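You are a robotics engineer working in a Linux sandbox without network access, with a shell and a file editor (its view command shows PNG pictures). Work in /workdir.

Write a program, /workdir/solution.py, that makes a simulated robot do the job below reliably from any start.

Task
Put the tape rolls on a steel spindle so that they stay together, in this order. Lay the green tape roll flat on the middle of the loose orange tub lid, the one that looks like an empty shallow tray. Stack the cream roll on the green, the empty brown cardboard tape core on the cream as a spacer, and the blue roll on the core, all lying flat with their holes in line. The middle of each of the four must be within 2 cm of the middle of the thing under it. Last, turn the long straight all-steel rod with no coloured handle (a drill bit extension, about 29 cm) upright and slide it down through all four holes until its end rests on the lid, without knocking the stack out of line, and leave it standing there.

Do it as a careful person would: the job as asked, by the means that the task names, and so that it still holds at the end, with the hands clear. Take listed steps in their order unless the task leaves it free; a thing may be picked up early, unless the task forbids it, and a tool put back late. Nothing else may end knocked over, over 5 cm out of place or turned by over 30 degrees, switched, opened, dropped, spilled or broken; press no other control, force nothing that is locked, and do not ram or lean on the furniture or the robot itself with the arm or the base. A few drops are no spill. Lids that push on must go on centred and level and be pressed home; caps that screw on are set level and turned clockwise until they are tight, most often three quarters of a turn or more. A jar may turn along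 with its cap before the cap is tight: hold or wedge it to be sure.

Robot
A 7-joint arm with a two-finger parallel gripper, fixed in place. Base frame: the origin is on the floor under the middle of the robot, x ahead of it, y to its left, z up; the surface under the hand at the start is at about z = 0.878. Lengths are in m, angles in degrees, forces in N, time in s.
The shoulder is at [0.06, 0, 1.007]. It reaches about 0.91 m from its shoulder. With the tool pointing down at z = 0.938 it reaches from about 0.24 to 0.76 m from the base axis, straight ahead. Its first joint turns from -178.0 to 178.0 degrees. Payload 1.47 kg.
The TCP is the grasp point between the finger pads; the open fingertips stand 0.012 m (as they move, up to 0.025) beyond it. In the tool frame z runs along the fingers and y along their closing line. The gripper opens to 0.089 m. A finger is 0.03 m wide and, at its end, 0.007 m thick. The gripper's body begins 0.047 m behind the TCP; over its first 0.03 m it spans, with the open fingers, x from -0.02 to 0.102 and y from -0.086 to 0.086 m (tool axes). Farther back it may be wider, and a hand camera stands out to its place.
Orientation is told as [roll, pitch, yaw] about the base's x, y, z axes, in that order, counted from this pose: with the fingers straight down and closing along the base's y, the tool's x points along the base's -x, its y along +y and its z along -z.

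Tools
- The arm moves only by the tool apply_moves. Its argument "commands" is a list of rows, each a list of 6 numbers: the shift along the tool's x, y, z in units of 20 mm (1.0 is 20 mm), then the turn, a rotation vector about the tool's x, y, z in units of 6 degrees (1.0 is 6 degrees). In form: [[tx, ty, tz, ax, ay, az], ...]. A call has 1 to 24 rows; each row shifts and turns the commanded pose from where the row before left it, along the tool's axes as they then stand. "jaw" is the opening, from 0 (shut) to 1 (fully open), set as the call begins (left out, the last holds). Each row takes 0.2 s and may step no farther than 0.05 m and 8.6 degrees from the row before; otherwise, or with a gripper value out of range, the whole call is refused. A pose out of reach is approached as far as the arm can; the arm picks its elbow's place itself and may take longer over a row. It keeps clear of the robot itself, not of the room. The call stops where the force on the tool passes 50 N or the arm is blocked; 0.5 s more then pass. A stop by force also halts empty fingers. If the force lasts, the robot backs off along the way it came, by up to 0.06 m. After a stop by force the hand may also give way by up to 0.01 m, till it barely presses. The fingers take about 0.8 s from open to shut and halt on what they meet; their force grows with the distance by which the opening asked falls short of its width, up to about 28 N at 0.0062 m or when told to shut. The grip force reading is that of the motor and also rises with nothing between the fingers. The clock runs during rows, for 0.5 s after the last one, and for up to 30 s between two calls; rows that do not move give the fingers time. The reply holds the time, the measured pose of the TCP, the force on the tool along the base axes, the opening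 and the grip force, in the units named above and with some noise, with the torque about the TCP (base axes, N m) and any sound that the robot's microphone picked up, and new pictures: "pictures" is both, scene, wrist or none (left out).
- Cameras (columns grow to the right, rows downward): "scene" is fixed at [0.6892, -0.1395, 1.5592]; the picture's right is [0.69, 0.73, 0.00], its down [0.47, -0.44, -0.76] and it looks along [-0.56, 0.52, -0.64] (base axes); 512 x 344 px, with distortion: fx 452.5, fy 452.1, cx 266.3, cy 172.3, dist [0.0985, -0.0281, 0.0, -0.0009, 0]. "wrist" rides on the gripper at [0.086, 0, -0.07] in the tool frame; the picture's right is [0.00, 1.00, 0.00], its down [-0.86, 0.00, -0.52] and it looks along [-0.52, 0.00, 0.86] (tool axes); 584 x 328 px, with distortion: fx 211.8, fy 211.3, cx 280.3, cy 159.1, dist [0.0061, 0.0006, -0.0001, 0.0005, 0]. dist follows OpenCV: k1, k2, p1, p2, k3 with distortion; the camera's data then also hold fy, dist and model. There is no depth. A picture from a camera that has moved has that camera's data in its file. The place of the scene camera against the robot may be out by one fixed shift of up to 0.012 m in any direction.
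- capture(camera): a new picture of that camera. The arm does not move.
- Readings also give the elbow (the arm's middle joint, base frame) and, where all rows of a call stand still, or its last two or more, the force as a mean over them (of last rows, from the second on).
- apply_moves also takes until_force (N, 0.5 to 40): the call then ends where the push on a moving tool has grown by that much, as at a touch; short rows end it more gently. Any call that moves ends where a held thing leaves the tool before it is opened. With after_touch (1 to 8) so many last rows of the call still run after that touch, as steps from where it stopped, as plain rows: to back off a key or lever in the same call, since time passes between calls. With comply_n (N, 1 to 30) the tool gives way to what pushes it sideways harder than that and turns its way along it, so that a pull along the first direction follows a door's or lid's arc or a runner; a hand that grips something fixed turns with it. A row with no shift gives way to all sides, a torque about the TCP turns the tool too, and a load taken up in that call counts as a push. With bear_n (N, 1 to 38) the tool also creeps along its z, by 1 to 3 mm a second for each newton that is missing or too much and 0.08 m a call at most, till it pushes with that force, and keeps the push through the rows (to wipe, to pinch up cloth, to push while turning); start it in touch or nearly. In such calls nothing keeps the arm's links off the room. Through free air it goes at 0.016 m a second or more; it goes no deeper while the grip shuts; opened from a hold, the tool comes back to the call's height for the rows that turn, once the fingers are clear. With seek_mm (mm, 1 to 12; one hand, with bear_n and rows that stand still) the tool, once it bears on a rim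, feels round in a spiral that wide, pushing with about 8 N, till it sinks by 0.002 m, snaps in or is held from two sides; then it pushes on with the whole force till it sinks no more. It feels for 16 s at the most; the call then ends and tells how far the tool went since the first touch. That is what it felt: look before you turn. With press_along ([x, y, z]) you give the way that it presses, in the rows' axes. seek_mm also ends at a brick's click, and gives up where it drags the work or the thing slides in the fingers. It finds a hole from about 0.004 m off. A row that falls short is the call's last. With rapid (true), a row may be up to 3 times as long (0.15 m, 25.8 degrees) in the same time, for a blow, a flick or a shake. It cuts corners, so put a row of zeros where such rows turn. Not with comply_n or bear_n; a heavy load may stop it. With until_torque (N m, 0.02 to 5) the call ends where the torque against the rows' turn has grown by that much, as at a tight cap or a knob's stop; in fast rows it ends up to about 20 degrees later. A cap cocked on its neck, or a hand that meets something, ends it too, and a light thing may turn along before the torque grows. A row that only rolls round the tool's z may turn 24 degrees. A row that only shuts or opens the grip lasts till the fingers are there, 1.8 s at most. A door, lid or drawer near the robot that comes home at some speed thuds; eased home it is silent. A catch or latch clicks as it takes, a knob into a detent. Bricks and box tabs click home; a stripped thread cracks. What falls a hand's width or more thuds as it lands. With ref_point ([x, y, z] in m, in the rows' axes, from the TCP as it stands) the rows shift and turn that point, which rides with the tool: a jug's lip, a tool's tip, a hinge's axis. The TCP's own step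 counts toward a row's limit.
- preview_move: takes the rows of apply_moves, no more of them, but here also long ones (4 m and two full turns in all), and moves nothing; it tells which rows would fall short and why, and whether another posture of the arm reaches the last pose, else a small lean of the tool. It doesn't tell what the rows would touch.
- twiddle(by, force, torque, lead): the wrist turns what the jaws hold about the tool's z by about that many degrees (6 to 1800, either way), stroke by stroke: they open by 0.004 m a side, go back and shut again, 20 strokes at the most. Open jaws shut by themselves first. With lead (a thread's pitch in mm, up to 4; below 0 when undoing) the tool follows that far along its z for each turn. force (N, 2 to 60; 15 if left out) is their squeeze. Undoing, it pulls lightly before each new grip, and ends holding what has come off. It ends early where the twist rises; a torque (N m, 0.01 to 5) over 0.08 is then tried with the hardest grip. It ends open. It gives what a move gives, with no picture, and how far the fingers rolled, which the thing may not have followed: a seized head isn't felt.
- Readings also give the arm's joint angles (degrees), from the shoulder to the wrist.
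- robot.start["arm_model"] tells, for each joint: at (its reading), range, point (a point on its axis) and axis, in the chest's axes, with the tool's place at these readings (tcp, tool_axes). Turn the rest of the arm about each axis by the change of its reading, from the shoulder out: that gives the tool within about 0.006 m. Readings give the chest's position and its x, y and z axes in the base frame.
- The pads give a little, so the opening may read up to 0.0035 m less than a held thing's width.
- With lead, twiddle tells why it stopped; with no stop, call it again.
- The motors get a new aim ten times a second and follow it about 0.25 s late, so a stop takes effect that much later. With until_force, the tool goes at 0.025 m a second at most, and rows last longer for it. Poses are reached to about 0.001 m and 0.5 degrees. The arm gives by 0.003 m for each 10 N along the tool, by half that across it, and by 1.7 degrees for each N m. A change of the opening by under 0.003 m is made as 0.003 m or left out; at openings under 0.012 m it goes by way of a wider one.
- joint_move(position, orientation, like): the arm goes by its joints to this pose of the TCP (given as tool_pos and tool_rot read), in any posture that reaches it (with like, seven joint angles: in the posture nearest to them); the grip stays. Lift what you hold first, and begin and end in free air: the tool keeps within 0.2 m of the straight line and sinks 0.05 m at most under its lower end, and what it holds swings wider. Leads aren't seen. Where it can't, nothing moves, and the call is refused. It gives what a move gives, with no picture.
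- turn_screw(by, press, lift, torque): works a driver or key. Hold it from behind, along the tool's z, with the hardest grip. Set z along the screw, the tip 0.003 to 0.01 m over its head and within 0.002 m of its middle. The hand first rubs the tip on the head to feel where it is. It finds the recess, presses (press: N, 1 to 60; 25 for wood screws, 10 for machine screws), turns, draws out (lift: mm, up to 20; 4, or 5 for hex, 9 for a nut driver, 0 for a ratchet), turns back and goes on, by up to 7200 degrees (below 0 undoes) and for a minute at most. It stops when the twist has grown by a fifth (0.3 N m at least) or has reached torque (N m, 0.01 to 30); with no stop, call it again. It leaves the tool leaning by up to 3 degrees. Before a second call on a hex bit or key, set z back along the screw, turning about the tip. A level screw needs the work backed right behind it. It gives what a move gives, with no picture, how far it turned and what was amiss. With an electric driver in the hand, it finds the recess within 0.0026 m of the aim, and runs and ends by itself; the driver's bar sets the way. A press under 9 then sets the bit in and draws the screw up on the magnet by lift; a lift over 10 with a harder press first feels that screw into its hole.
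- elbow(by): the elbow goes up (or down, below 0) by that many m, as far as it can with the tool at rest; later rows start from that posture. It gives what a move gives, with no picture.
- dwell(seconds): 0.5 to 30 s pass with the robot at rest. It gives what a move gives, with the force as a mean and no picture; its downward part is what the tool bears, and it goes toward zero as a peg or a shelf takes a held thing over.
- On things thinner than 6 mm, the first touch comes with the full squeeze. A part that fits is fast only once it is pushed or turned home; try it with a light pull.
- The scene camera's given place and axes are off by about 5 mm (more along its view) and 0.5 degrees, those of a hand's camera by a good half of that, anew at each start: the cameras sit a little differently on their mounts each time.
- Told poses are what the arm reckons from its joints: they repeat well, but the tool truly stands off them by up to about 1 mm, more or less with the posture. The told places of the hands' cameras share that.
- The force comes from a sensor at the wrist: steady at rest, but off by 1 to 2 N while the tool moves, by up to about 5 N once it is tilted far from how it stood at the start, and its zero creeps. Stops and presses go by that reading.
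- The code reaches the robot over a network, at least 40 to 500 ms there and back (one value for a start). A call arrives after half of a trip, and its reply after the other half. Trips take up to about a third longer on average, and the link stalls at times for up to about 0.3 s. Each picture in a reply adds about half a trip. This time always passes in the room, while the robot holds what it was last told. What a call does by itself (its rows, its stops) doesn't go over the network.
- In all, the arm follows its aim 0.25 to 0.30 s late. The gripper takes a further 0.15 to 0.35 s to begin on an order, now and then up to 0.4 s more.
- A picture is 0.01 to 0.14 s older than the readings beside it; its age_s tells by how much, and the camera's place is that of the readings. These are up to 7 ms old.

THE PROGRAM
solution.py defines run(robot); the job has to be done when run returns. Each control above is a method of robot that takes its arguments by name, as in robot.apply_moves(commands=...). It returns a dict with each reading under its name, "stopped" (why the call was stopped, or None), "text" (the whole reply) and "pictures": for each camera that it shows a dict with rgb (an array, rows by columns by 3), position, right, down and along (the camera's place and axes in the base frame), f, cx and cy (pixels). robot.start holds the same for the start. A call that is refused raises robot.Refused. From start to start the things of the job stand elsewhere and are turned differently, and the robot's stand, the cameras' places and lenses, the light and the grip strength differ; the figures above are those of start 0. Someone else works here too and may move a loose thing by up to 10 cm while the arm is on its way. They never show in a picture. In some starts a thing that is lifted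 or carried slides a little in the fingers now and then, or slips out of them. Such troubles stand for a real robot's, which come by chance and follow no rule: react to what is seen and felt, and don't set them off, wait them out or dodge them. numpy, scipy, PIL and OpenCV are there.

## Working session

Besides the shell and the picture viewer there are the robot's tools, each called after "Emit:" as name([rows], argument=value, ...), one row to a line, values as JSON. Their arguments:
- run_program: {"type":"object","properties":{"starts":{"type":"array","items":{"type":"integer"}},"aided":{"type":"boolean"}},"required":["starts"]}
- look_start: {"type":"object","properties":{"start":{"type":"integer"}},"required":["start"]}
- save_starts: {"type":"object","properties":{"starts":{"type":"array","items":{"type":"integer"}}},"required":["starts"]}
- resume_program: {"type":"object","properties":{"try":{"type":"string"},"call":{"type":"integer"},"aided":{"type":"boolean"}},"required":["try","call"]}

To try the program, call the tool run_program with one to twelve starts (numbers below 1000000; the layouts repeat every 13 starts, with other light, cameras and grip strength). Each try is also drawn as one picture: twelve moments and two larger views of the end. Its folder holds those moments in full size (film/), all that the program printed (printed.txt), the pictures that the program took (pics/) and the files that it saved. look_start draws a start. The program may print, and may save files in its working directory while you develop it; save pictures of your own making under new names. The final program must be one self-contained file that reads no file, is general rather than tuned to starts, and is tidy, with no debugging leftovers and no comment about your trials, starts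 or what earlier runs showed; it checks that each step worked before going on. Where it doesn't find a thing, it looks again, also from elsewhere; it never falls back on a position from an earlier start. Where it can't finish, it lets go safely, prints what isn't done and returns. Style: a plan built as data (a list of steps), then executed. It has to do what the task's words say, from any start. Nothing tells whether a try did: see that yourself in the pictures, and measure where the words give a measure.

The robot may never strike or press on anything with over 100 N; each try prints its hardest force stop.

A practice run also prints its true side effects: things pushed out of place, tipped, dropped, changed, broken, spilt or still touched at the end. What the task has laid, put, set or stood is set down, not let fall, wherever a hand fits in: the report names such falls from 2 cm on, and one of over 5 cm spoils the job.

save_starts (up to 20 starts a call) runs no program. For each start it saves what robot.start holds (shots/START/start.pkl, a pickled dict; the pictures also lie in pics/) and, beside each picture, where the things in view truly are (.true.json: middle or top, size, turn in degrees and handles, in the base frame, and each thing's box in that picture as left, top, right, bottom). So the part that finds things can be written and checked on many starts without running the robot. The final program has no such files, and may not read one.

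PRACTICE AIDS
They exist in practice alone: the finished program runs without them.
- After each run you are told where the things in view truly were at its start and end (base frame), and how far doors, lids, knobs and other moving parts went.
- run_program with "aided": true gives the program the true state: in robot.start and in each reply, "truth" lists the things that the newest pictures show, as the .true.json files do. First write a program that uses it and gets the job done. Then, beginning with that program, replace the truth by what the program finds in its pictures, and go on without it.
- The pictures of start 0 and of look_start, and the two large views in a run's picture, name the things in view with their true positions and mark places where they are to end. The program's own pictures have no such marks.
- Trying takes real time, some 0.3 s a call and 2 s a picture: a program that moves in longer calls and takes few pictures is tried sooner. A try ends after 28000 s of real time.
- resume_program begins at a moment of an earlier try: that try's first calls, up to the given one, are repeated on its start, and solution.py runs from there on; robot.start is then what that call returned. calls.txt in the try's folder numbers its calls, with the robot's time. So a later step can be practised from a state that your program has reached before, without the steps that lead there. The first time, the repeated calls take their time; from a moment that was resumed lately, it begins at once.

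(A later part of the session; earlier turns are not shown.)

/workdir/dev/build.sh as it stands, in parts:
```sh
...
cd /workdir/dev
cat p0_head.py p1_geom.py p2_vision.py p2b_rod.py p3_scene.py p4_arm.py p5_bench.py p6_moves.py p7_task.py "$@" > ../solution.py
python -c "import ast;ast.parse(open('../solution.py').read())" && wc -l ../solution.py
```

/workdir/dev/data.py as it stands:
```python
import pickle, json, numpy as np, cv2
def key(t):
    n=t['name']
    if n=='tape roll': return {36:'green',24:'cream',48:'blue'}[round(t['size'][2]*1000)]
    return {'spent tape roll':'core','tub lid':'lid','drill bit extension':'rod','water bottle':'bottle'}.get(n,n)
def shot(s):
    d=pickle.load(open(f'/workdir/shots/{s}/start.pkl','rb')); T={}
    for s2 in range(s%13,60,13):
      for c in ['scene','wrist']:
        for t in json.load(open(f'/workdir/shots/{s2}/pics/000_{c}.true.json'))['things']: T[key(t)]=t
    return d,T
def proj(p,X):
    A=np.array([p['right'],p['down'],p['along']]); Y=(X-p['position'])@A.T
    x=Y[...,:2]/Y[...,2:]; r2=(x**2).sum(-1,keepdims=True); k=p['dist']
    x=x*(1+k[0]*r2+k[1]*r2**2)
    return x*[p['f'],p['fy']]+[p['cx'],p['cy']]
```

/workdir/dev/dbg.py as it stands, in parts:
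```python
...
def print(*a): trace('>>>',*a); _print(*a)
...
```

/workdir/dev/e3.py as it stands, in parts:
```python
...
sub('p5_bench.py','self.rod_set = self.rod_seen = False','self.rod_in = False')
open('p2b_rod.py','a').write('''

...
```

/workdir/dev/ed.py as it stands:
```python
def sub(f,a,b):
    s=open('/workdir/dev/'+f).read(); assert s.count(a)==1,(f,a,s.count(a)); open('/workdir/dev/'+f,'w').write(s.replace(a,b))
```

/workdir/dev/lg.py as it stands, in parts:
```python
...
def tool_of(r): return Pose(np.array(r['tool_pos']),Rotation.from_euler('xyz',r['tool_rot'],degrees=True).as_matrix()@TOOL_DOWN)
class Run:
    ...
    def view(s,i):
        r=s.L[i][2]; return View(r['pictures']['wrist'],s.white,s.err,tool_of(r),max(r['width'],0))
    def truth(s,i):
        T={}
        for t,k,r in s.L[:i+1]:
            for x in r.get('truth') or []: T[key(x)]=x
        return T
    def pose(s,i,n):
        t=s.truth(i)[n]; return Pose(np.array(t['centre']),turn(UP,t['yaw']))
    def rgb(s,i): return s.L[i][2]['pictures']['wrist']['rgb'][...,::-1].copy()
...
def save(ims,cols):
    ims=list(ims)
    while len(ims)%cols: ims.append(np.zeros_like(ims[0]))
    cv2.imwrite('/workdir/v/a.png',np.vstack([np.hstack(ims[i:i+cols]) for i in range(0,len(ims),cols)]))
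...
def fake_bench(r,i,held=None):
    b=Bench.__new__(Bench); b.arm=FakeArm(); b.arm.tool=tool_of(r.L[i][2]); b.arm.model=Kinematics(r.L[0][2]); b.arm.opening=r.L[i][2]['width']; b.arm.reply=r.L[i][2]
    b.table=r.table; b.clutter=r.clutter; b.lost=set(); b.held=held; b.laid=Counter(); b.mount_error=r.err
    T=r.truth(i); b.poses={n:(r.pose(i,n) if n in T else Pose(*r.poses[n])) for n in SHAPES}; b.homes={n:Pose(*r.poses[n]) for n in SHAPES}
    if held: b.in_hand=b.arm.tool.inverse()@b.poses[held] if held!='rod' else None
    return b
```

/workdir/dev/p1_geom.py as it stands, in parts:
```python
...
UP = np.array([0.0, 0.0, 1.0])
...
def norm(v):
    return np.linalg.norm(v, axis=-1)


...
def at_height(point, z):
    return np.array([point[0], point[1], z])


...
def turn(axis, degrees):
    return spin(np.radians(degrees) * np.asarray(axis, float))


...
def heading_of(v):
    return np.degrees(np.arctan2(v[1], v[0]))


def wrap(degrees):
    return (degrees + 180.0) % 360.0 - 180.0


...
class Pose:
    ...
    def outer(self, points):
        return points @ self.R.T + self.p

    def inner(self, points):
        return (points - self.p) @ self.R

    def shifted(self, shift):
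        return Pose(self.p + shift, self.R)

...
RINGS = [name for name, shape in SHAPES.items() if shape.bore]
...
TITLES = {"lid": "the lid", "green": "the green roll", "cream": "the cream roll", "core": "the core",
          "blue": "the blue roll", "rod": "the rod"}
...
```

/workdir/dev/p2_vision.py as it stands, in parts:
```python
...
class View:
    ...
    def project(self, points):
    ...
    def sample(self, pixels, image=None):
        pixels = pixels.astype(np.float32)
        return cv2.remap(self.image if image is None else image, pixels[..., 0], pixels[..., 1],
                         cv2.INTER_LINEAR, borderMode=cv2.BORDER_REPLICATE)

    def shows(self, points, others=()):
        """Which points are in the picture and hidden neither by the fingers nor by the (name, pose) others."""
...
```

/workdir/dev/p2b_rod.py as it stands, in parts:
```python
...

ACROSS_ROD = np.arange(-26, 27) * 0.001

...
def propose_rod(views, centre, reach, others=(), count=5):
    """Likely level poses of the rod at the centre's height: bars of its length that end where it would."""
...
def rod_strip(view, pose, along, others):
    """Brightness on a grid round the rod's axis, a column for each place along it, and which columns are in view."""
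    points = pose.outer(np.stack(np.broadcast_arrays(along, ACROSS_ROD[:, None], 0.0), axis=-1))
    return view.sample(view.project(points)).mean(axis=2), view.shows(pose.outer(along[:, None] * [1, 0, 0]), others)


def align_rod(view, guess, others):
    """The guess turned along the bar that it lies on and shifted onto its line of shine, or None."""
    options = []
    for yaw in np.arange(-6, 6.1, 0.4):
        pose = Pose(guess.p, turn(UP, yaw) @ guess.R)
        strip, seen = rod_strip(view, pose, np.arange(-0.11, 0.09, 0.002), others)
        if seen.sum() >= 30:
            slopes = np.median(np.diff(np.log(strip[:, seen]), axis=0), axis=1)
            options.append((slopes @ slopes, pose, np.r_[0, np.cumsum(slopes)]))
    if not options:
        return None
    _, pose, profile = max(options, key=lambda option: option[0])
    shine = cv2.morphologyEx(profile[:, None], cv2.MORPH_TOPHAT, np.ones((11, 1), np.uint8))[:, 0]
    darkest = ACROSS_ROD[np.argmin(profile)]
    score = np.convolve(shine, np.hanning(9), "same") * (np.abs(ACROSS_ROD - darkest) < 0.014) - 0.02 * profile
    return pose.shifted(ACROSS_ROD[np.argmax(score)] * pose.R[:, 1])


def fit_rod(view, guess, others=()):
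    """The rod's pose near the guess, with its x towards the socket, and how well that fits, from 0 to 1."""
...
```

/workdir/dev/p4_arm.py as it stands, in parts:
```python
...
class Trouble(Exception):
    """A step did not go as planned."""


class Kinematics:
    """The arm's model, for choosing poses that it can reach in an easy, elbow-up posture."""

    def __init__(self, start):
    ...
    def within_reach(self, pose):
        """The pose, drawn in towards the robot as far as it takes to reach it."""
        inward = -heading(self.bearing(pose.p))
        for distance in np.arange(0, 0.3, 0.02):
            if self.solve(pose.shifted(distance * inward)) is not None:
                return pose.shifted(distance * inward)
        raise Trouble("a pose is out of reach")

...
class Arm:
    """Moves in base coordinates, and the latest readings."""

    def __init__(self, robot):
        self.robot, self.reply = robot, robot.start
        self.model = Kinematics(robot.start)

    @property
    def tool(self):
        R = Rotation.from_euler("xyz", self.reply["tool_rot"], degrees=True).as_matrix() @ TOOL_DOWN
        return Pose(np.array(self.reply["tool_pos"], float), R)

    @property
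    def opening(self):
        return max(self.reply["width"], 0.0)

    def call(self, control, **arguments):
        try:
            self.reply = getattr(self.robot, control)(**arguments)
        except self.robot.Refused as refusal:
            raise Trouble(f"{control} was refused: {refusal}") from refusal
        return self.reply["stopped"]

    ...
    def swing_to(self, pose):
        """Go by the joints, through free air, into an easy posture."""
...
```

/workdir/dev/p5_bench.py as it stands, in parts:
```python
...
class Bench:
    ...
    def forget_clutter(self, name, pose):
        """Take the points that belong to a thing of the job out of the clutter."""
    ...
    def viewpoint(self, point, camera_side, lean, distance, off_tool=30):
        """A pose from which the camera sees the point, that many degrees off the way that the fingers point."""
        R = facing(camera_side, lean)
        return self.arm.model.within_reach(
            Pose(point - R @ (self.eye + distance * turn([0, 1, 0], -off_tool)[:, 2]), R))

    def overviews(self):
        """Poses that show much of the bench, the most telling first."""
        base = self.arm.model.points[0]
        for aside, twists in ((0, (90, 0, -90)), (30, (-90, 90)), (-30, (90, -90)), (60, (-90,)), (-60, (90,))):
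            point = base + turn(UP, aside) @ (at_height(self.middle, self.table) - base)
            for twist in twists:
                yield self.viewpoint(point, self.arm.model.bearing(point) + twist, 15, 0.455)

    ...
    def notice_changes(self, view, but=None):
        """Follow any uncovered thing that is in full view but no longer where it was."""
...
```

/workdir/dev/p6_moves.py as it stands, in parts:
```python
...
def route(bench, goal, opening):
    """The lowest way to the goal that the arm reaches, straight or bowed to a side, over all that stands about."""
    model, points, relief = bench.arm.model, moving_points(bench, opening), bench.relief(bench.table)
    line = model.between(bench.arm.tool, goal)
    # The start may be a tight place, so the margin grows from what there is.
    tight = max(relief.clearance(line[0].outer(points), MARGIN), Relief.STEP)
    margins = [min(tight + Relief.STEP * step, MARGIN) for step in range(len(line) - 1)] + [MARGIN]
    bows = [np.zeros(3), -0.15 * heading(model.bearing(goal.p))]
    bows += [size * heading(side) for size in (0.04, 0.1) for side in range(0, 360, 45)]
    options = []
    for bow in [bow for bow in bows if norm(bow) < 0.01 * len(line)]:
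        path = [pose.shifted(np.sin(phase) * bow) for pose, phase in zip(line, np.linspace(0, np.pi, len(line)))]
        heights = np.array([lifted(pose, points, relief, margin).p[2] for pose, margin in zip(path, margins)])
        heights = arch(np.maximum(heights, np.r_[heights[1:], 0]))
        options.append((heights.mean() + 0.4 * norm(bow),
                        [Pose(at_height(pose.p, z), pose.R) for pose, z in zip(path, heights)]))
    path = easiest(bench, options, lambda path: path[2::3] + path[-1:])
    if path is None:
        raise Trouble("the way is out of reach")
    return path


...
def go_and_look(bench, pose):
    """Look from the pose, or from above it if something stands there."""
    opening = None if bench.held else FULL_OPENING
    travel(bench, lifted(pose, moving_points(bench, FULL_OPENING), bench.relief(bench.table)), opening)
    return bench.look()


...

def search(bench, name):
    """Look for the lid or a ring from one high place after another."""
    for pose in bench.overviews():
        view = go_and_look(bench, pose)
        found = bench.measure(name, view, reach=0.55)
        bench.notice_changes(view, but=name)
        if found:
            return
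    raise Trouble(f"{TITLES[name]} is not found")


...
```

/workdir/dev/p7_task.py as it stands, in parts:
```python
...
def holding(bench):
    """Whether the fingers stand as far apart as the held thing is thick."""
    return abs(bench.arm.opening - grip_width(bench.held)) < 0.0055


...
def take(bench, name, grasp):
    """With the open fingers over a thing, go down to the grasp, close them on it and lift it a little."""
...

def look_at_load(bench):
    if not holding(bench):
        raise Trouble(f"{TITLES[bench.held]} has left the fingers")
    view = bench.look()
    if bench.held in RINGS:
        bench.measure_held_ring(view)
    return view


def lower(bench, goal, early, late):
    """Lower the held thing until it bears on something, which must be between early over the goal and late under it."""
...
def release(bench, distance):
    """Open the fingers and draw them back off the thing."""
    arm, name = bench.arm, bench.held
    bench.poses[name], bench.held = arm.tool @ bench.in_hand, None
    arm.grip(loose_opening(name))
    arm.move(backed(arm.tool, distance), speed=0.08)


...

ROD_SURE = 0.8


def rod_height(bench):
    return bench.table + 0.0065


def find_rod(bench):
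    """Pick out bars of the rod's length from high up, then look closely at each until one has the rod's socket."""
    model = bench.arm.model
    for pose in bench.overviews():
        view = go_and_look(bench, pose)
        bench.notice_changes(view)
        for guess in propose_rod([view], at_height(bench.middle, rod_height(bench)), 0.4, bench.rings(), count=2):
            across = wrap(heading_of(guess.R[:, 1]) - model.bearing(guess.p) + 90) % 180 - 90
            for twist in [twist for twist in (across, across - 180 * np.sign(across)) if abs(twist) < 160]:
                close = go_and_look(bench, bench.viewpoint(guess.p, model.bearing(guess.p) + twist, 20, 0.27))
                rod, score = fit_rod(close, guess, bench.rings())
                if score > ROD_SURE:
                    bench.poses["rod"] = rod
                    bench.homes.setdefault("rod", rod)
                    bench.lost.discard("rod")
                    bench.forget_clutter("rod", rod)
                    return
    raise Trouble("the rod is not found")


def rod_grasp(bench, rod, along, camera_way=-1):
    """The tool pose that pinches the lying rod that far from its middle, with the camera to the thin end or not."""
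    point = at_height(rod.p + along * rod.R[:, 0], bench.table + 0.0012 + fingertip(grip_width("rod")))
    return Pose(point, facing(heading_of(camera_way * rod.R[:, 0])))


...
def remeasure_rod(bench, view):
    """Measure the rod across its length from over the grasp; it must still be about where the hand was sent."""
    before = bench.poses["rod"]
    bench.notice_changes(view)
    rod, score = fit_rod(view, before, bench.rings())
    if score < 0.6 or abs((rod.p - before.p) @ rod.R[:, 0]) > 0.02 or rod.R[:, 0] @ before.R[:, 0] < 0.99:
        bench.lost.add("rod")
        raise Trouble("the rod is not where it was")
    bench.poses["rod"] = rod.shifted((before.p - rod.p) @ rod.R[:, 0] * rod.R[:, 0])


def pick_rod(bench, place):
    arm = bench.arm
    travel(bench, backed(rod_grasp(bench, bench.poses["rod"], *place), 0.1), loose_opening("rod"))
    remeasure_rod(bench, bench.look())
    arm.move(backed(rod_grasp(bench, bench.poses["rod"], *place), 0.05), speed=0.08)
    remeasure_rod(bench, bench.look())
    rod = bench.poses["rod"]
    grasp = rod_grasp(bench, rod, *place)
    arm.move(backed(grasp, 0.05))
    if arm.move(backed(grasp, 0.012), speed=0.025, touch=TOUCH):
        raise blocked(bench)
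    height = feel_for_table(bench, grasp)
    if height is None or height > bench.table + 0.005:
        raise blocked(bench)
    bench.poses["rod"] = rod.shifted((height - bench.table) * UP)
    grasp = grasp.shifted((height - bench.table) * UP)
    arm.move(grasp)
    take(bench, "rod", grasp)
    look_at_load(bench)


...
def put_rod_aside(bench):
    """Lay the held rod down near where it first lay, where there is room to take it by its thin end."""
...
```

```bash
cd /workdir/dev; cat > t15.py <<'EOF'
from lg import *
for d in sorted(glob.glob('/workdir/runs/'+sys.argv[1])):
    try: L=pickle.load(open(d+'/log.pkl','rb'))
    except Exception: continue
    T={}; out=[]; last=None
    for j,(t,k,r) in enumerate(L):
        new={key(x):x for x in r.get('truth') or []}
        if r['grasp_force']>15 and r['width']>0.004:
            tool=tool_of(r); c=[n for n in new if n in RINGS+['rod'] and np.linalg.norm(np.array(new[n]['centre'])-tool.p)<0.075]
            if not c: continue
            n='rod' if abs(r['width']-0.0092)<0.0007 and 'rod' in c else min(c,key=lambda n:abs(np.linalg.norm(np.array(new[n]['centre'])-tool.p)-0.05))
            p=tool.inner(np.array(new[n]['centre']))*1000
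            if last is not None and last[0]==n and np.linalg.norm(p-last[1])>2.2: out.append('#%d %s %s%s tilt %s'%(j,t.split('/')[-1],n,np.round(p-last[1]).astype(int),new[n].get('tilt')))
            last=(n,p)
        else: last=None
    print(d[-11:],' | '.join(out))
EOF
python t15.py '0[01]*'; cat > t16.py <<'EOF'
from lg import *
r=Run('014_start25')
ims=[cv2.resize(r.rgb(i),None,fx=1.1,fy=1.1) for i in (156,158,172,174)]
save(ims,2)
EOF
python t16.py
```

```text
/002_start0 
/005_start1 
005_start10 
005_start11 
005_start17 
005_start18 
/005_start4 
/005_start7 
/005_start9 
/006_start0 
/008_start1 
/008_start2 
/008_start3 #91 travel blue[0 0 4] tilt 1
/008_start4 
/009_start3 
/009_start5 #36 travel green[1 0 2] tilt 0 | #101 lower blue[1 0 2] tilt 0 | #125 travel rod[-3  0  0] tilt 90
/009_start6 
/009_start7 
/009_start8 #115 travel rod[-1  1  2] tilt 64
/009_start9 
010_start10 #122 travel rod[-3  0  1] tilt 90
010_start11 
010_start12 
010_start13 
010_start14 
010_start15 #93 travel blue[ 1 -1  4] tilt 0
/010_start8 
/010_start9 #114 travel rod[-2  2  1] tilt 3
011_start16 
011_start17 
011_start18 #97 travel blue[-1  0  2] tilt 1 | #127 travel rod[ 0 -1  3] tilt 91
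011_start19 
011_start20 
011_start21 
011_start22 
011_start23 
012_start24 
012_start25 
012_start26 
012_start27 
012_start28 
012_start29 
013_start24 
014_start25 
014_start26 
014_start27 #34 travel green[0 0 3] tilt 0
014_start28 #74 travel core[0 1 3] tilt 0 | #95 travel blue[ 1 -1  3] tilt 1
014_start29 
```

View /workdir/v/a.png

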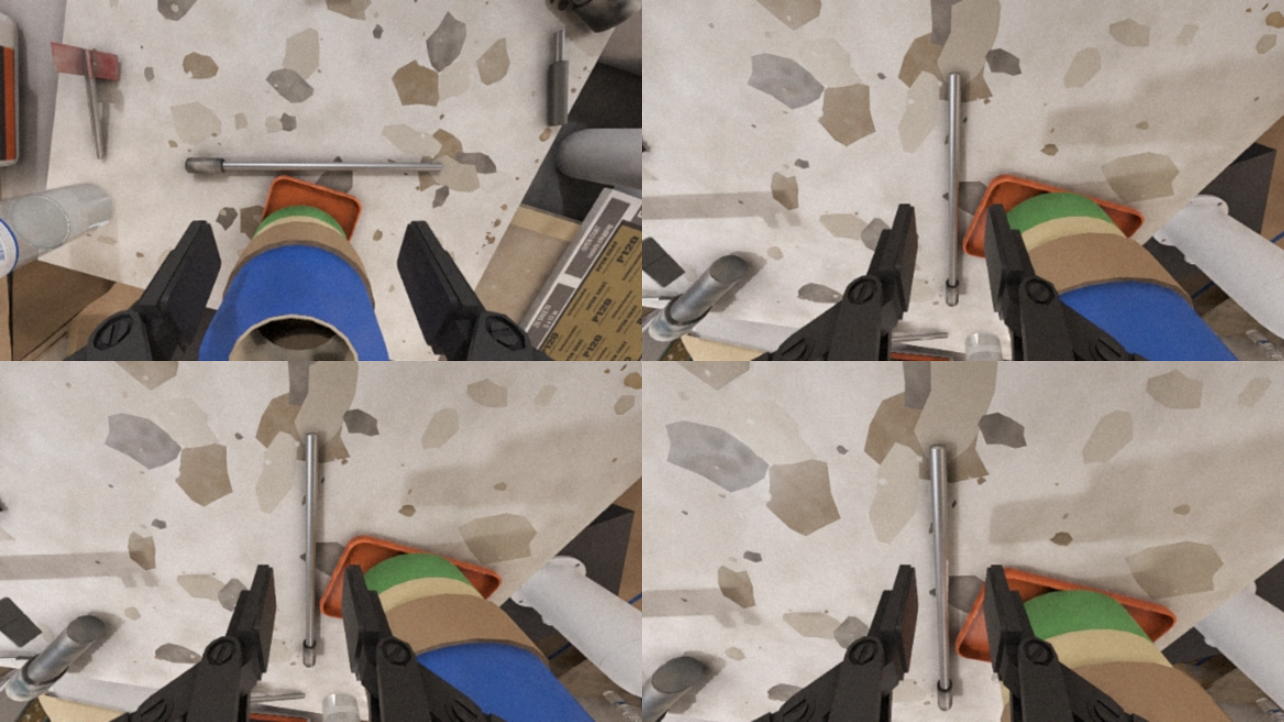

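```bash
cd /workdir/dev; cat > t17.py <<'EOF'
from lg import *
def cases(pat='01[0134]*'):
    for d in sorted(glob.glob('/workdir/runs/'+pat)):
        if not glob.glob(d+'/bench.pkl'): continue
        r=Run(d.split('/')[-1])
        for i in r.looks:
            tag,_,rep=r.L[i]
            T=r.truth(i)
            if 'rod' not in T or T['rod']['centre'][2]>0.91: continue
            if ('pick_rod' in tag and 'load' not in tag) or ('find_rod' in tag and rep['tool_pos'][2]<1.12):
                t=T['rod']; true=Pose(np.array(t['centre']),turn(UP,t['yaw']+90))
                v=r.view(i); b=fake_bench(r,i)
                if v.shows(true.outer(np.linspace(-.14,.14,20)[:,None]*[1,0,0]),b.rings()).mean()>0.7:
                    yield d[-11:]+'#%d'%i,v,true,b.rings(),'pick' in tag
if __name__=='__main__':
    rng=np.random.default_rng(0); E=[]
    for name,v,true,rings,close in cases():
        es=[]
        for k in range(4):
            g=Pose(true.p+true.R@[rng.uniform(-.01,.01),rng.uniform(-.008,.008),0],turn(UP,rng.uniform(-2,2))@true.R)
            rod,s=fit_rod(v,g,rings); e=true.inner(rod.p)*1000
            es.append([e[0],e[1],wrap(heading_of(rod.R[:,0])-heading_of(true.R[:,0])),s])
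        es=np.array(es); E+=[(close,*e) for e in es]
        if np.abs(es[:,1]).max()>3 or es[:,3].min()<0.85: print(name,close,np.round(es[:,1],1).tolist(),np.round(es[:,3],2).tolist())
    E=np.array(E)
    for c in (0,1):
        e=E[E[:,0]==c]; print(c,len(e),'along',e[:,1].mean(),e[:,1].std(),'across',e[:,2].mean(),e[:,2].std(),np.abs(e[:,2]).max(),'yaw',np.abs(e[:,3]).max())
EOF
python t17.py; cat > t18.py <<'EOF'
from t17 import *
for name,v,true,rings,close in cases('014_start25'):
    if name[-3:] in ('158','174','156'):
        strip,seen=rod_strip(v,true,np.arange(-0.11,0.09,0.002),rings)
        sl=np.median(np.diff(np.log(strip[:,seen]),axis=0),axis=1)
        print(name,seen.sum(),np.round(np.r_[0,np.cumsum(sl)]*100).astype(int).tolist()); print('   med',np.round(np.median(strip[:,seen],axis=1)*100).astype(int).tolist())
EOF
python t18.py
```

```text
010_start12#103 False [-1.4, -1.9, 19.6, -1.3] [0.88, 0.93, 0.88, 0.92]
010_start14#122 False [-2.3, -2.4, -3.3, -2.9] [0.87, 0.87, 0.88, 0.89]
011_start19#123 False [-1.7, -1.9, -2.0, 18.8] [0.97, 0.98, 0.98, 0.85]
011_start20#104 False [-2.1, 17.3, -2.7, -1.9] [0.96, 0.9, 0.97, 0.94]
011_start21#109 False [-1.9, 18.4, -2.1, -1.8] [0.91, 0.86, 0.93, 0.92]
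011_start22#104 False [7.6, -1.3, -1.8, -2.0] [0.76, 0.99, 0.99, 0.99]
013_start24#130 True [-3.2, -2.9, -2.5, -3.0] [0.81, 0.8, 0.81, 0.8]
013_start24#132 True [-3.3, -3.7, -2.8, -3.1] [0.78, 0.77, 0.77, 0.77]
014_start25#158 True [-2.9, 6.3, 6.8, 6.2] [0.87, 0.74, 0.73, 0.74]
014_start25#165 True [-2.3, 19.6, -2.1, 18.3] [0.88, 0.65, 0.88, 0.64]
014_start25#172 True [6.4, 17.9, 6.2, -2.3] [0.72, 0.6, 0.72, 0.88]
014_start25#174 True [0.0, 0.0, 0.1, 0.3] [0.75, 0.75, 0.75, 0.75]
014_start26#110 False [-2.9, 18.1, -3.1, -2.6] [0.99, 0.86, 0.99, 0.99]
014_start28#107 False [-3.1, -2.6, -2.6, -3.1] [0.98, 0.99, 0.99, 0.98]
014_start28#115 False [-3.0, -3.2, -2.9, -2.3] [0.98, 0.98, 0.98, 0.99]
0 100 along 3.5173757619884434 1.6818247637933164 across -0.8191496355048943 4.577104048217753 19.610366646063785 yaw 179.73567876531735
1 164 along 9.133983465213353 7.944881117540223 across -0.5964365039884181 3.0522707419532096 19.60104476184647 yaw 179.81063511838056
014_start25#156 100 [0, 0, 0, -1, -1, -2, -2, -2, -3, -3, -5, -6, -7, -10, -12, -16, -19, -22, -25, -29, -30, -27, -13, 0, 3, -5, -24, -37, -42, -49, -58, -67, -69, -68, -66, -62, -54, -44, -36, -30, -27, -25, -24, -24, -24, -24, -24, -24, -24, -24, -23, -23, -23]
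   med [97, 97, 96, 96, 95, 95, 95, 94, 94, 93, 92, 91, 89, 87, 85, 83, 79, 76, 73, 71, 70, 72, 82, 94, 94, 86, 73, 64, 59, 55, 50, 45, 44, 45, 46, 48, 52, 58, 65, 69, 71, 71, 71, 71, 70, 70, 70, 70, 69, 69, 68, 68, 68]
014_start25#158 100 [0, 0, 0, 0, -1, -1, -1, -2, -2, -3, -4, -5, -6, -7, -9, -11, -14, -16, -19, -22, -26, -31, -35, -35, -36, -40, -45, -49, -55, -64, -75, -87, -96, -97, -93, -89, -82, -72, -61, -52, -46, -43, -41, -39, -39, -38, -38, -38, -38, -38, -38, -37, -37]
   med [96, 96, 96, 95, 95, 94, 94, 94, 94, 93, 92, 91, 90, 88, 87, 85, 82, 80, 78, 76, 73, 69, 66, 67, 65, 64, 62, 58, 57, 51, 45, 41, 39, 40, 42, 43, 45, 50, 54, 57, 62, 66, 67, 65, 63, 61, 58, 58, 58, 58, 57, 55, 54]
014_start25#174 100 [0, 0, 1, 1, 1, 1, 1, 1, 0, 0, -1, -2, -3, -4, -6, -8, -10, -12, -15, -18, -24, -32, -36, -35, -33, -31, -27, -31, -40, -50, -60, -75, -86, -86, -83, -78, -71, -64, -57, -48, -40, -36, -34, -33, -33, -32, -32, -32, -32, -32, -33, -32, -32]
   med [90, 91, 92, 92, 92, 92, 92, 93, 93, 93, 92, 92, 91, 89, 88, 86, 84, 82, 80, 78, 73, 68, 65, 65, 65, 69, 70, 69, 60, 56, 51, 45, 40, 40, 41, 42, 46, 49, 52, 56, 59, 62, 63, 60, 59, 60, 59, 58, 58, 58, 58, 58, 58]
```

```bash
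cd /workdir/dev; cat > t18.py <<'EOF'
from t17 import *
ims=[]
C=[c for c in cases() ]
pick=[c for c in C if c[0] in ('014_start25#156','014_start25#158','014_start25#174','013_start24#130','013_start24#132','011_start19#123','011_start20#104','011_start20#107','011_start20#109','010_start12#103','011_start22#104','014_start26#110')]
for name,v,true,rings,close in pick:
    al=np.arange(-0.17,0.17,0.0008); ac=np.arange(-0.03,0.0301,0.0004)
    pts=true.outer(np.stack(np.broadcast_arrays(al,ac[:,None],0.0),axis=-1))
    im=np.clip(v.sample(v.project(pts))[...,::-1]*220,0,255).astype(np.uint8).copy()
    for y in (75-12,75+13): im[y,::12]=(0,0,255)
    cv2.putText(im,name,(3,14),0,0.45,(255,0,0)); ims.append(im)
save(ims,3)
EOF
python t18.py
```

```text
(no output)
```

View /workdir/v/a.png

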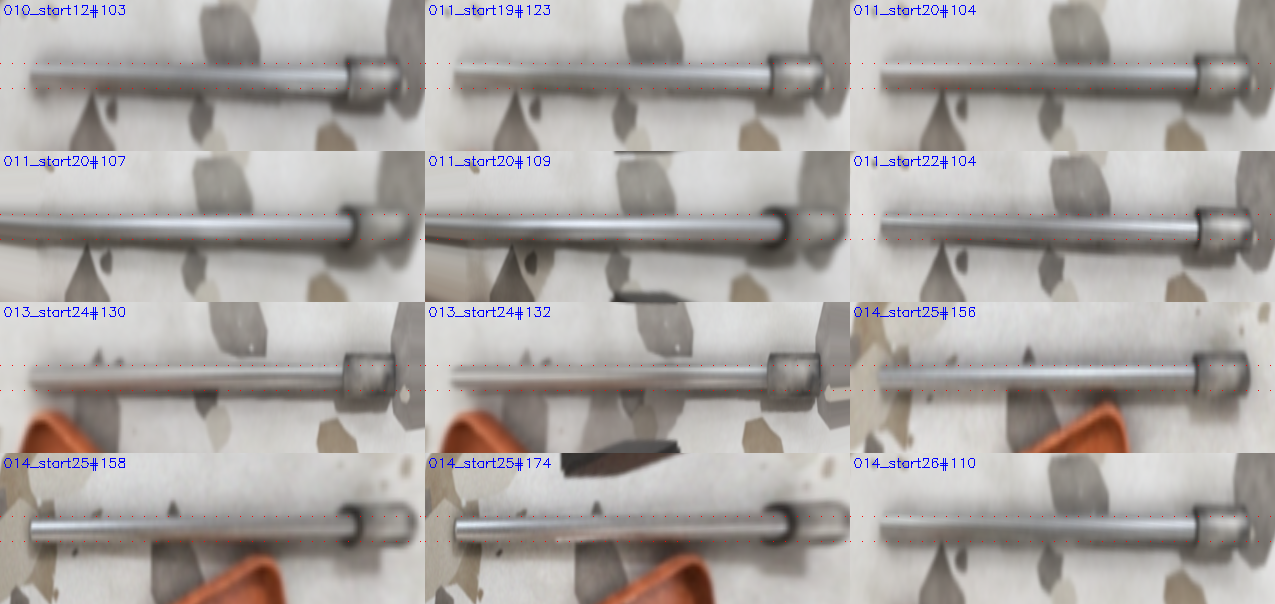

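```bash
cd /workdir/dev; cat > e4.py <<'EOF'
from ed import sub
sub('p2b_rod.py','np.arange(-26, 27) * 0.001','np.arange(-36, 37) * 0.001')
sub('p2b_rod.py','''    shine = cv2.morphologyEx(profile[:, None], cv2.MORPH_TOPHAT, np.ones((11, 1), np.uint8))[:, 0]
    darkest = ACROSS_ROD[np.argmin(profile)]
    score = np.convolve(shine, np.hanning(9), "same") * (np.abs(ACROSS_ROD - darkest) < 0.014) - 0.02 * profile
    return pose.shifted(ACROSS_ROD[np.argmax(score)] * pose.R[:, 1])
''','''    shade = cv2.morphologyEx(profile[None], cv2.MORPH_BLACKHAT, np.ones((1, 31), np.uint8))[0]
    shine = cv2.morphologyEx(profile[None], cv2.MORPH_TOPHAT, np.ones((1, 11), np.uint8))[0]
    middle = ACROSS_ROD[np.argmax(np.convolve(np.sqrt(shade), np.hanning(31), "same"))]
    score = (np.convolve(shine, np.hanning(9), "same") + 0.02) * np.exp(-((ACROSS_ROD - middle) / 0.008) ** 2)
    return pose.shifted(ACROSS_ROD[np.argmax(score)] * pose.R[:, 1])
''')
EOF
python e4.py; sed -i 's/uniform(-.008,.008)/uniform(-.012,.012)/; s/range(4)/range(6)/; s/max()>3 or es\[:,3\].min()<0.85/max()>3.6 or es[:,3].min()<0.85/' t17.py; sed -i "s/pat='01\[0134\]\*'/pat='0[01][0134689]*'/" t17.py; python t17.py
```

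```text
/008_start3#105 True [-2.7, -1.9, -2.6, -2.3, -2.2, -1.7] [0.81, 0.83, 0.85, 0.83, 0.87, 0.86]
010_start12#103 False [-0.7, -0.1, -0.7, -0.6, -0.6, -0.4] [0.9, 0.84, 0.89, 0.89, 0.89, 0.91]
/010_start9#104 True [3.0, 3.8, 3.3, 3.0, 3.7, 3.1] [0.93, 0.86, 0.93, 0.92, 0.86, 0.94]
011_start22#104 False [-0.7, 4.9, 5.6, -0.5, 5.6, -1.1] [1.0, 0.88, 0.85, 1.0, 0.85, 1.0]
013_start24#130 True [-2.1, -1.7, -1.9, -2.5, -2.3, -2.3] [0.8, 0.8, 0.78, 0.8, 0.8, 0.79]
013_start24#132 True [-1.7, -2.0, -0.8, -1.5, -2.1, -1.8] [0.76, 0.76, 0.74, 0.75, 0.76, 0.75]
014_start25#158 True [8.3, 7.8, 7.8, 7.7, 7.2, 7.5] [0.69, 0.72, 0.71, 0.7, 0.73, 0.71]
014_start25#163 False [-1.1, -1.0, -1.0, -1.3, -1.4, -1.0] [0.87, 0.86, 0.88, 0.85, 0.88, 0.88]
014_start25#165 True [7.6, 7.3, 7.5, 7.9, -1.6, 7.0] [0.69, 0.7, 0.69, 0.69, 0.88, 0.7]
014_start25#172 True [8.2, 7.5, 8.3, 8.2, 7.2, 7.4] [0.65, 0.7, 0.67, 0.69, 0.71, 0.69]
014_start25#174 True [0.6, 0.5, 0.5, 0.6, 1.2, 1.0] [0.76, 0.75, 0.76, 0.76, 0.76, 0.75]
0 210 along 3.293761244594498 1.1190710013839893 across -0.9810693463439283 1.0290052901485283 5.562812843310877 yaw 2.0071788625458
1 312 along 9.55402351918311 3.299007402725968 across 0.4577144167637204 2.093461572973255 8.308295741152795 yaw 179.9554060768673
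```

```bash
cd /workdir/dev; cat > t18.py <<'EOF'
from t17 import *
rng=np.random.default_rng(0)
for name,v,true,rings,close in cases():
    if not close: continue
    out=[]
    for k in range(3):
        g=Pose(true.p+true.R@[rng.uniform(0,.006),rng.uniform(-.004,.004),0],turn(UP,rng.uniform(-1,1))@true.R)
        rod,s=fit_rod(v,g,rings); e=g.inner(rod.p)*1000
        if abs(e[0])>14 or rod.R[:,0]@g.R[:,0]<0.99: out.append((round(e[0]),round(rod.R[:,0]@g.R[:,0],2),round(s,2)))
    if out: print(name,out)
EOF
python t18.py
```

```text
014_start25#174 [(14, np.float64(1.0), np.float32(0.75)), (16, np.float64(1.0), np.float32(0.75))]
```

```bash
cd /workdir/dev; cat > e5.py <<'EOF'
from ed import sub
sub('p7_task.py','@ rod.R[:, 0]) > 0.02 or','@ rod.R[:, 0]) > 0.025 or')
sub('p4_arm.py','''    """A step did not go as planned."""
''','''    """A step did not go as planned."""


class OutOfReach(Trouble):
    """A move was not begun, as the arm would not reach."""
''')
s=open('p4_arm.py').read().replace('raise Trouble("a pose is out of reach")','raise OutOfReach("a pose is out of reach")'); open('p4_arm.py','w').write(s)
sub('p6_moves.py','raise Trouble("the way is out of reach")','raise OutOfReach("the way is out of reach")')
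sub('p6_moves.py','''def search(bench, name):
    """Look for the lid or a ring from one high place after another."""
    for pose in bench.overviews():
        view = go_and_look(bench, pose)
''','''def tour(bench):
    """Views from one high place after another. Up there, the empty arm unwinds if it has grown twisted."""
    for pose in bench.overviews():
        with suppress(OutOfReach):
            yield go_and_look(bench, pose)
            if not bench.held and bench.arm.twisted and norm(bench.arm.tool.p - pose.p) < 0.01:
                bench.arm.swing_to(pose)


def search(bench, name):
    """Look for the lid or a ring all over the bench."""
    for view in tour(bench):
''')
sub('p6_moves.py','''            yield go_and_look(bench, pose)
            if not bench.held and bench.arm.twisted and norm(bench.arm.tool.p - pose.p) < 0.01:
                bench.arm.swing_to(pose)
''','''            view = go_and_look(bench, pose)
            if not bench.held and bench.arm.twisted:
                bench.arm.swing_to(bench.arm.tool)
            yield view
''')
sub('p4_arm.py','''    def call(self, control''','''    @property
    def twisted(self):
        return abs(self.reply["joint angles"][2]) > 75

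    def call(self, control''')
s=open('p7_task.py').read()
a=s.index('def find_rod('); b=s.index('def rod_grasp(')
s=s[:a]+'''def confirm_rod(bench, guess):
    """Look closely at a bar, from either side, for the rod's socket. Give the rod's pose, or None."""
    bearing = bench.arm.model.bearing(guess.p)
    across = wrap(heading_of(guess.R[:, 1]) - bearing + 90) % 180 - 90
    for twist in [twist for twist in (across, across - 180 * np.sign(across)) if abs(twist) < 160]:
        with suppress(OutOfReach):
            view = go_and_look(bench, bench.viewpoint(guess.p, bearing + twist, 20, 0.27))
            rod, score = fit_rod(view, guess, bench.rings())
            if score > 0.8:
                return rod
    return None


def find_rod(bench):
    """Pick out bars of the rod's length from high up, until one proves to be the rod."""
    for view in tour(bench):
        bench.notice_changes(view)
        for guess in propose_rod([view], at_height(bench.middle, bench.table + 0.0065), 0.4, bench.rings(), count=2):
            if rod := confirm_rod(bench, guess):
                bench.poses["rod"] = rod
                bench.homes.setdefault("rod", rod)
                bench.lost.discard("rod")
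                bench.forget_clutter("rod", rod)
                return
    raise Trouble("the rod is not found")


'''+s[b:]
s=s.replace('''ROD_SURE = 0.8


def rod_height(bench):
    return bench.table + 0.0065


''','')
s=s.replace('''    look_at_load(bench)
    lower(bench, goal, 0.035, 0.012)
    look_at_load(bench)
    release(bench, 0.14)
''','''    check_held(bench)
    try:
        lower(bench, goal, 0.035, 0.012)
    except Trouble:
        if holding(bench):
            put_rod_aside(bench)
        raise
    check_held(bench)
    release(bench, 0.14)
''')
s=s.replace('''def look_at_load(bench):
    if not holding(bench):
        raise Trouble(f"{TITLES[bench.held]} has left the fingers")
    view''','''def check_held(bench):
    if not holding(bench):
        raise Trouble(f"{TITLES[bench.held]} has left the fingers")


def look_at_load(bench):
    check_held(bench)
    view''')
s=s.replace('''    take(bench, "rod", grasp)
    look_at_load(bench)
''','''    take(bench, "rod", grasp)
    check_held(bench)
''')
open('p7_task.py','w').write(s)
EOF
python e5.py; grep -n "ROD_SURE\|rod_height" p*.py
python mkinj.py "{30:[('belief','rod','lower','rod',(0.0,0.0,0))],31:[('drop','rod','stand_rod',1,0.15),('drop','rod','stand_rod',1,0.7)],32:[('drop','core','place_ring',1,0.7),('drop','blue','place_ring',1,0.85)]}"; ./build.sh dbg.py inj.py
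```

```text
1758 ../solution.py
```

Emit:
run_program(starts=[30,31,32], aided=true)

```text
start 30: the program ran to its end; ended at 458 s after 216 calls; force stops 0; side effects: none; picture: runs/015_start30/film.png
truly, at the start (base frame, m): tape roll middle [0.431, 0.205, 0.916], turned 45.0 degrees; tub lid middle [0.339, 0.325, 0.903], turned 135.0 degrees; tape roll middle [0.219, 0.417, 0.909], turned 45.0 degrees; spent tape roll middle [0.542, 0.29, 0.916], turned -37.0 degrees; tape roll middle [0.594, 0.467, 0.922], turned 45.0 degrees; drill bit extension middle [0.415, 0.484, 0.904], turned 22.0 degrees; sandpaper pack middle [0.677, 0.03, 0.882], turned 43.0 degrees
truly, at the end (base frame, m): tape roll middle [0.338, 0.321, 0.927], turned 42.0 degrees; tub lid middle [0.339, 0.325, 0.903], turned 135.0 degrees; tape roll middle [0.337, 0.32, 0.957], turned 3.0 degrees; spent tape roll middle [0.336, 0.319, 0.987], turned -63.0 degrees; tape roll middle [0.335, 0.316, 1.029], turned 54.0 degrees; drill bit extension middle [0.336, 0.314, 1.046], turned -131.0 degrees; nail set middle [0.675, 0.371, 0.905], turned -17.0 degrees; sandpaper pack middle [0.677, 0.03, 0.882], turned 43.0 degrees; hose swivel middle [0.718, 0.435, 0.913], turned 25.0 degrees; spare cabinet panel middle [0.504, 0.539, 0.888], turned 44.0 degrees; nut driver middle [0.693, 0.53, 0.908], turned 31.0 degrees; water bottle cap middle [0.14, 0.494, 1.095], turned 65.0 degrees
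truly, parts that move: spray bottle trigger turns from 0 (shut) to 24 (open) degrees: -0 at the start, -0 to -0 on the way, -0 at the end; grey caulking gun trigger turns from 0 (shut) to 26 (open) degrees: -0 at the start, -0 to -0 on the way, -0 at the end
stack the core on the cream roll: the core is not where it was
stack the core on the cream roll: the cream roll is not where it was
stand the rod in the holes: injected
Done.

start 31: the program ran to its end; ended at 381 s after 179 calls; force stops 0; side effects: none; picture: runs/015_start31/film.png
truly, at the start (base frame, m): tape roll middle [0.431, 0.205, 0.916], turned 45.0 degrees; tub lid middle [0.339, 0.325, 0.903], turned 135.0 degrees; tape roll middle [0.219, 0.417, 0.909], turned 45.0 degrees; spent tape roll middle [0.56, 0.29, 0.916], turned -151.0 degrees; tape roll middle [0.594, 0.467, 0.922], turned 45.0 degrees; drill bit extension middle [0.415, 0.484, 0.904], turned 22.0 degrees; nail set middle [0.675, 0.371, 0.905], turned -17.0 degrees; water bottle cap middle [0.14, 0.494, 1.095], turned 65.0 degrees; spray bottle trigger middle [0.793, 0.167, 0.982], turned to -0.0 degrees (shut 0.0, open 24.0); spare cabinet panel middle [0.504, 0.539, 0.888], turned 44.0 degrees; hose swivel middle [0.718, 0.435, 0.913], turned 25.0 degrees; sandpaper pack middle [0.677, 0.03, 0.882], turned 43.0 degrees; water bottle middle [0.14, 0.494, 0.992], turned 65.0 degrees
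truly, at the end (base frame, m): tape roll middle [0.338, 0.324, 0.927], turned 57.0 degrees; tub lid middle [0.34, 0.326, 0.903], turned 135.0 degrees; tape roll middle [0.341, 0.324, 0.957], turned 56.0 degrees; spent tape roll middle [0.341, 0.324, 0.987], turned -137.0 degrees; tape roll middle [0.34, 0.323, 1.029], turned 46.0 degrees; drill bit extension middle [0.339, 0.323, 1.046], turned -86.0 degrees; nail set middle [0.675, 0.371, 0.905], turned -17.0 degrees; spray bottle trigger middle [0.793, 0.167, 0.982], turned to -0.0 degrees (shut 0.0, open 24.0); sandpaper pack middle [0.677, 0.03, 0.882], turned 43.0 degrees; hose swivel middle [0.718, 0.435, 0.913], turned 25.0 degrees; spare cabinet panel middle [0.504, 0.539, 0.888], turned 44.0 degrees; nut driver middle [0.693, 0.53, 0.908], turned 31.0 degrees; water bottle cap middle [0.14, 0.494, 1.095], turned 65.0 degrees
truly, parts that move: spray bottle trigger turns from 0 (shut) to 24 (open) degrees: -0 at the start, -0 to -0 on the way, -0 at the end
stand the rod in the holes: the move ended early: the held thing left the tool
stand the rod in the holes: the move ended early: the held thing left the tool
Done.

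start 32: the program ran to its end; ended at 393 s after 183 calls; force stops 0; side effects: none; picture: runs/015_start32/film.png
truly, at the start (base frame, m): tape roll middle [0.396, 0.17, 0.916], turned 45.0 degrees; tub lid middle [0.304, 0.29, 0.903], turned 135.0 degrees; tape roll middle [0.155, 0.339, 0.909], turned 46.0 degrees; spent tape roll middle [0.49, 0.277, 0.916], turned 45.0 degrees; tape roll middle [0.559, 0.431, 0.922], turned 45.0 degrees; drill bit extension middle [0.38, 0.448, 0.904], turned 22.0 degrees; water bottle cap middle [0.104, 0.459, 1.095], turned 65.0 degrees; water bottle middle [0.104, 0.458, 0.992], turned 65.0 degrees
truly, at the end (base frame, m): tape roll middle [0.306, 0.285, 0.927], turned 88.0 degrees; tub lid middle [0.304, 0.286, 0.903], turned 133.0 degrees; tape roll middle [0.307, 0.284, 0.957], turned 101.0 degrees; spent tape roll middle [0.307, 0.284, 0.987], turned 41.0 degrees; tape roll middle [0.307, 0.285, 1.029], turned 44.0 degrees; drill bit extension middle [0.309, 0.282, 1.046], turned -131.0 degrees; nail set middle [0.64, 0.336, 0.905], turned -17.0 degrees; sandpaper pack middle [0.642, -0.006, 0.882], turned 43.0 degrees; hose swivel middle [0.682, 0.399, 0.913], turned 25.0 degrees; spare cabinet panel middle [0.469, 0.504, 0.888], turned 44.0 degrees; nut driver middle [0.658, 0.495, 0.908], turned 31.0 degrees
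truly, parts that move: spray bottle trigger turns from 0 (shut) to 24 (open) degrees: -0 at the start, -0 to -0 on the way, -0 at the end; grey caulking gun trigger turns from 0 (shut) to 26 (open) degrees: -0 at the start, -0 to -0 on the way, -0 at the end
stack the core on the cream roll: a finger came down on something
stack the core on the cream roll: the move ended early: the held thing left the tool
stack the blue roll on the core: the move ended early: the held thing left the tool
Done.
```

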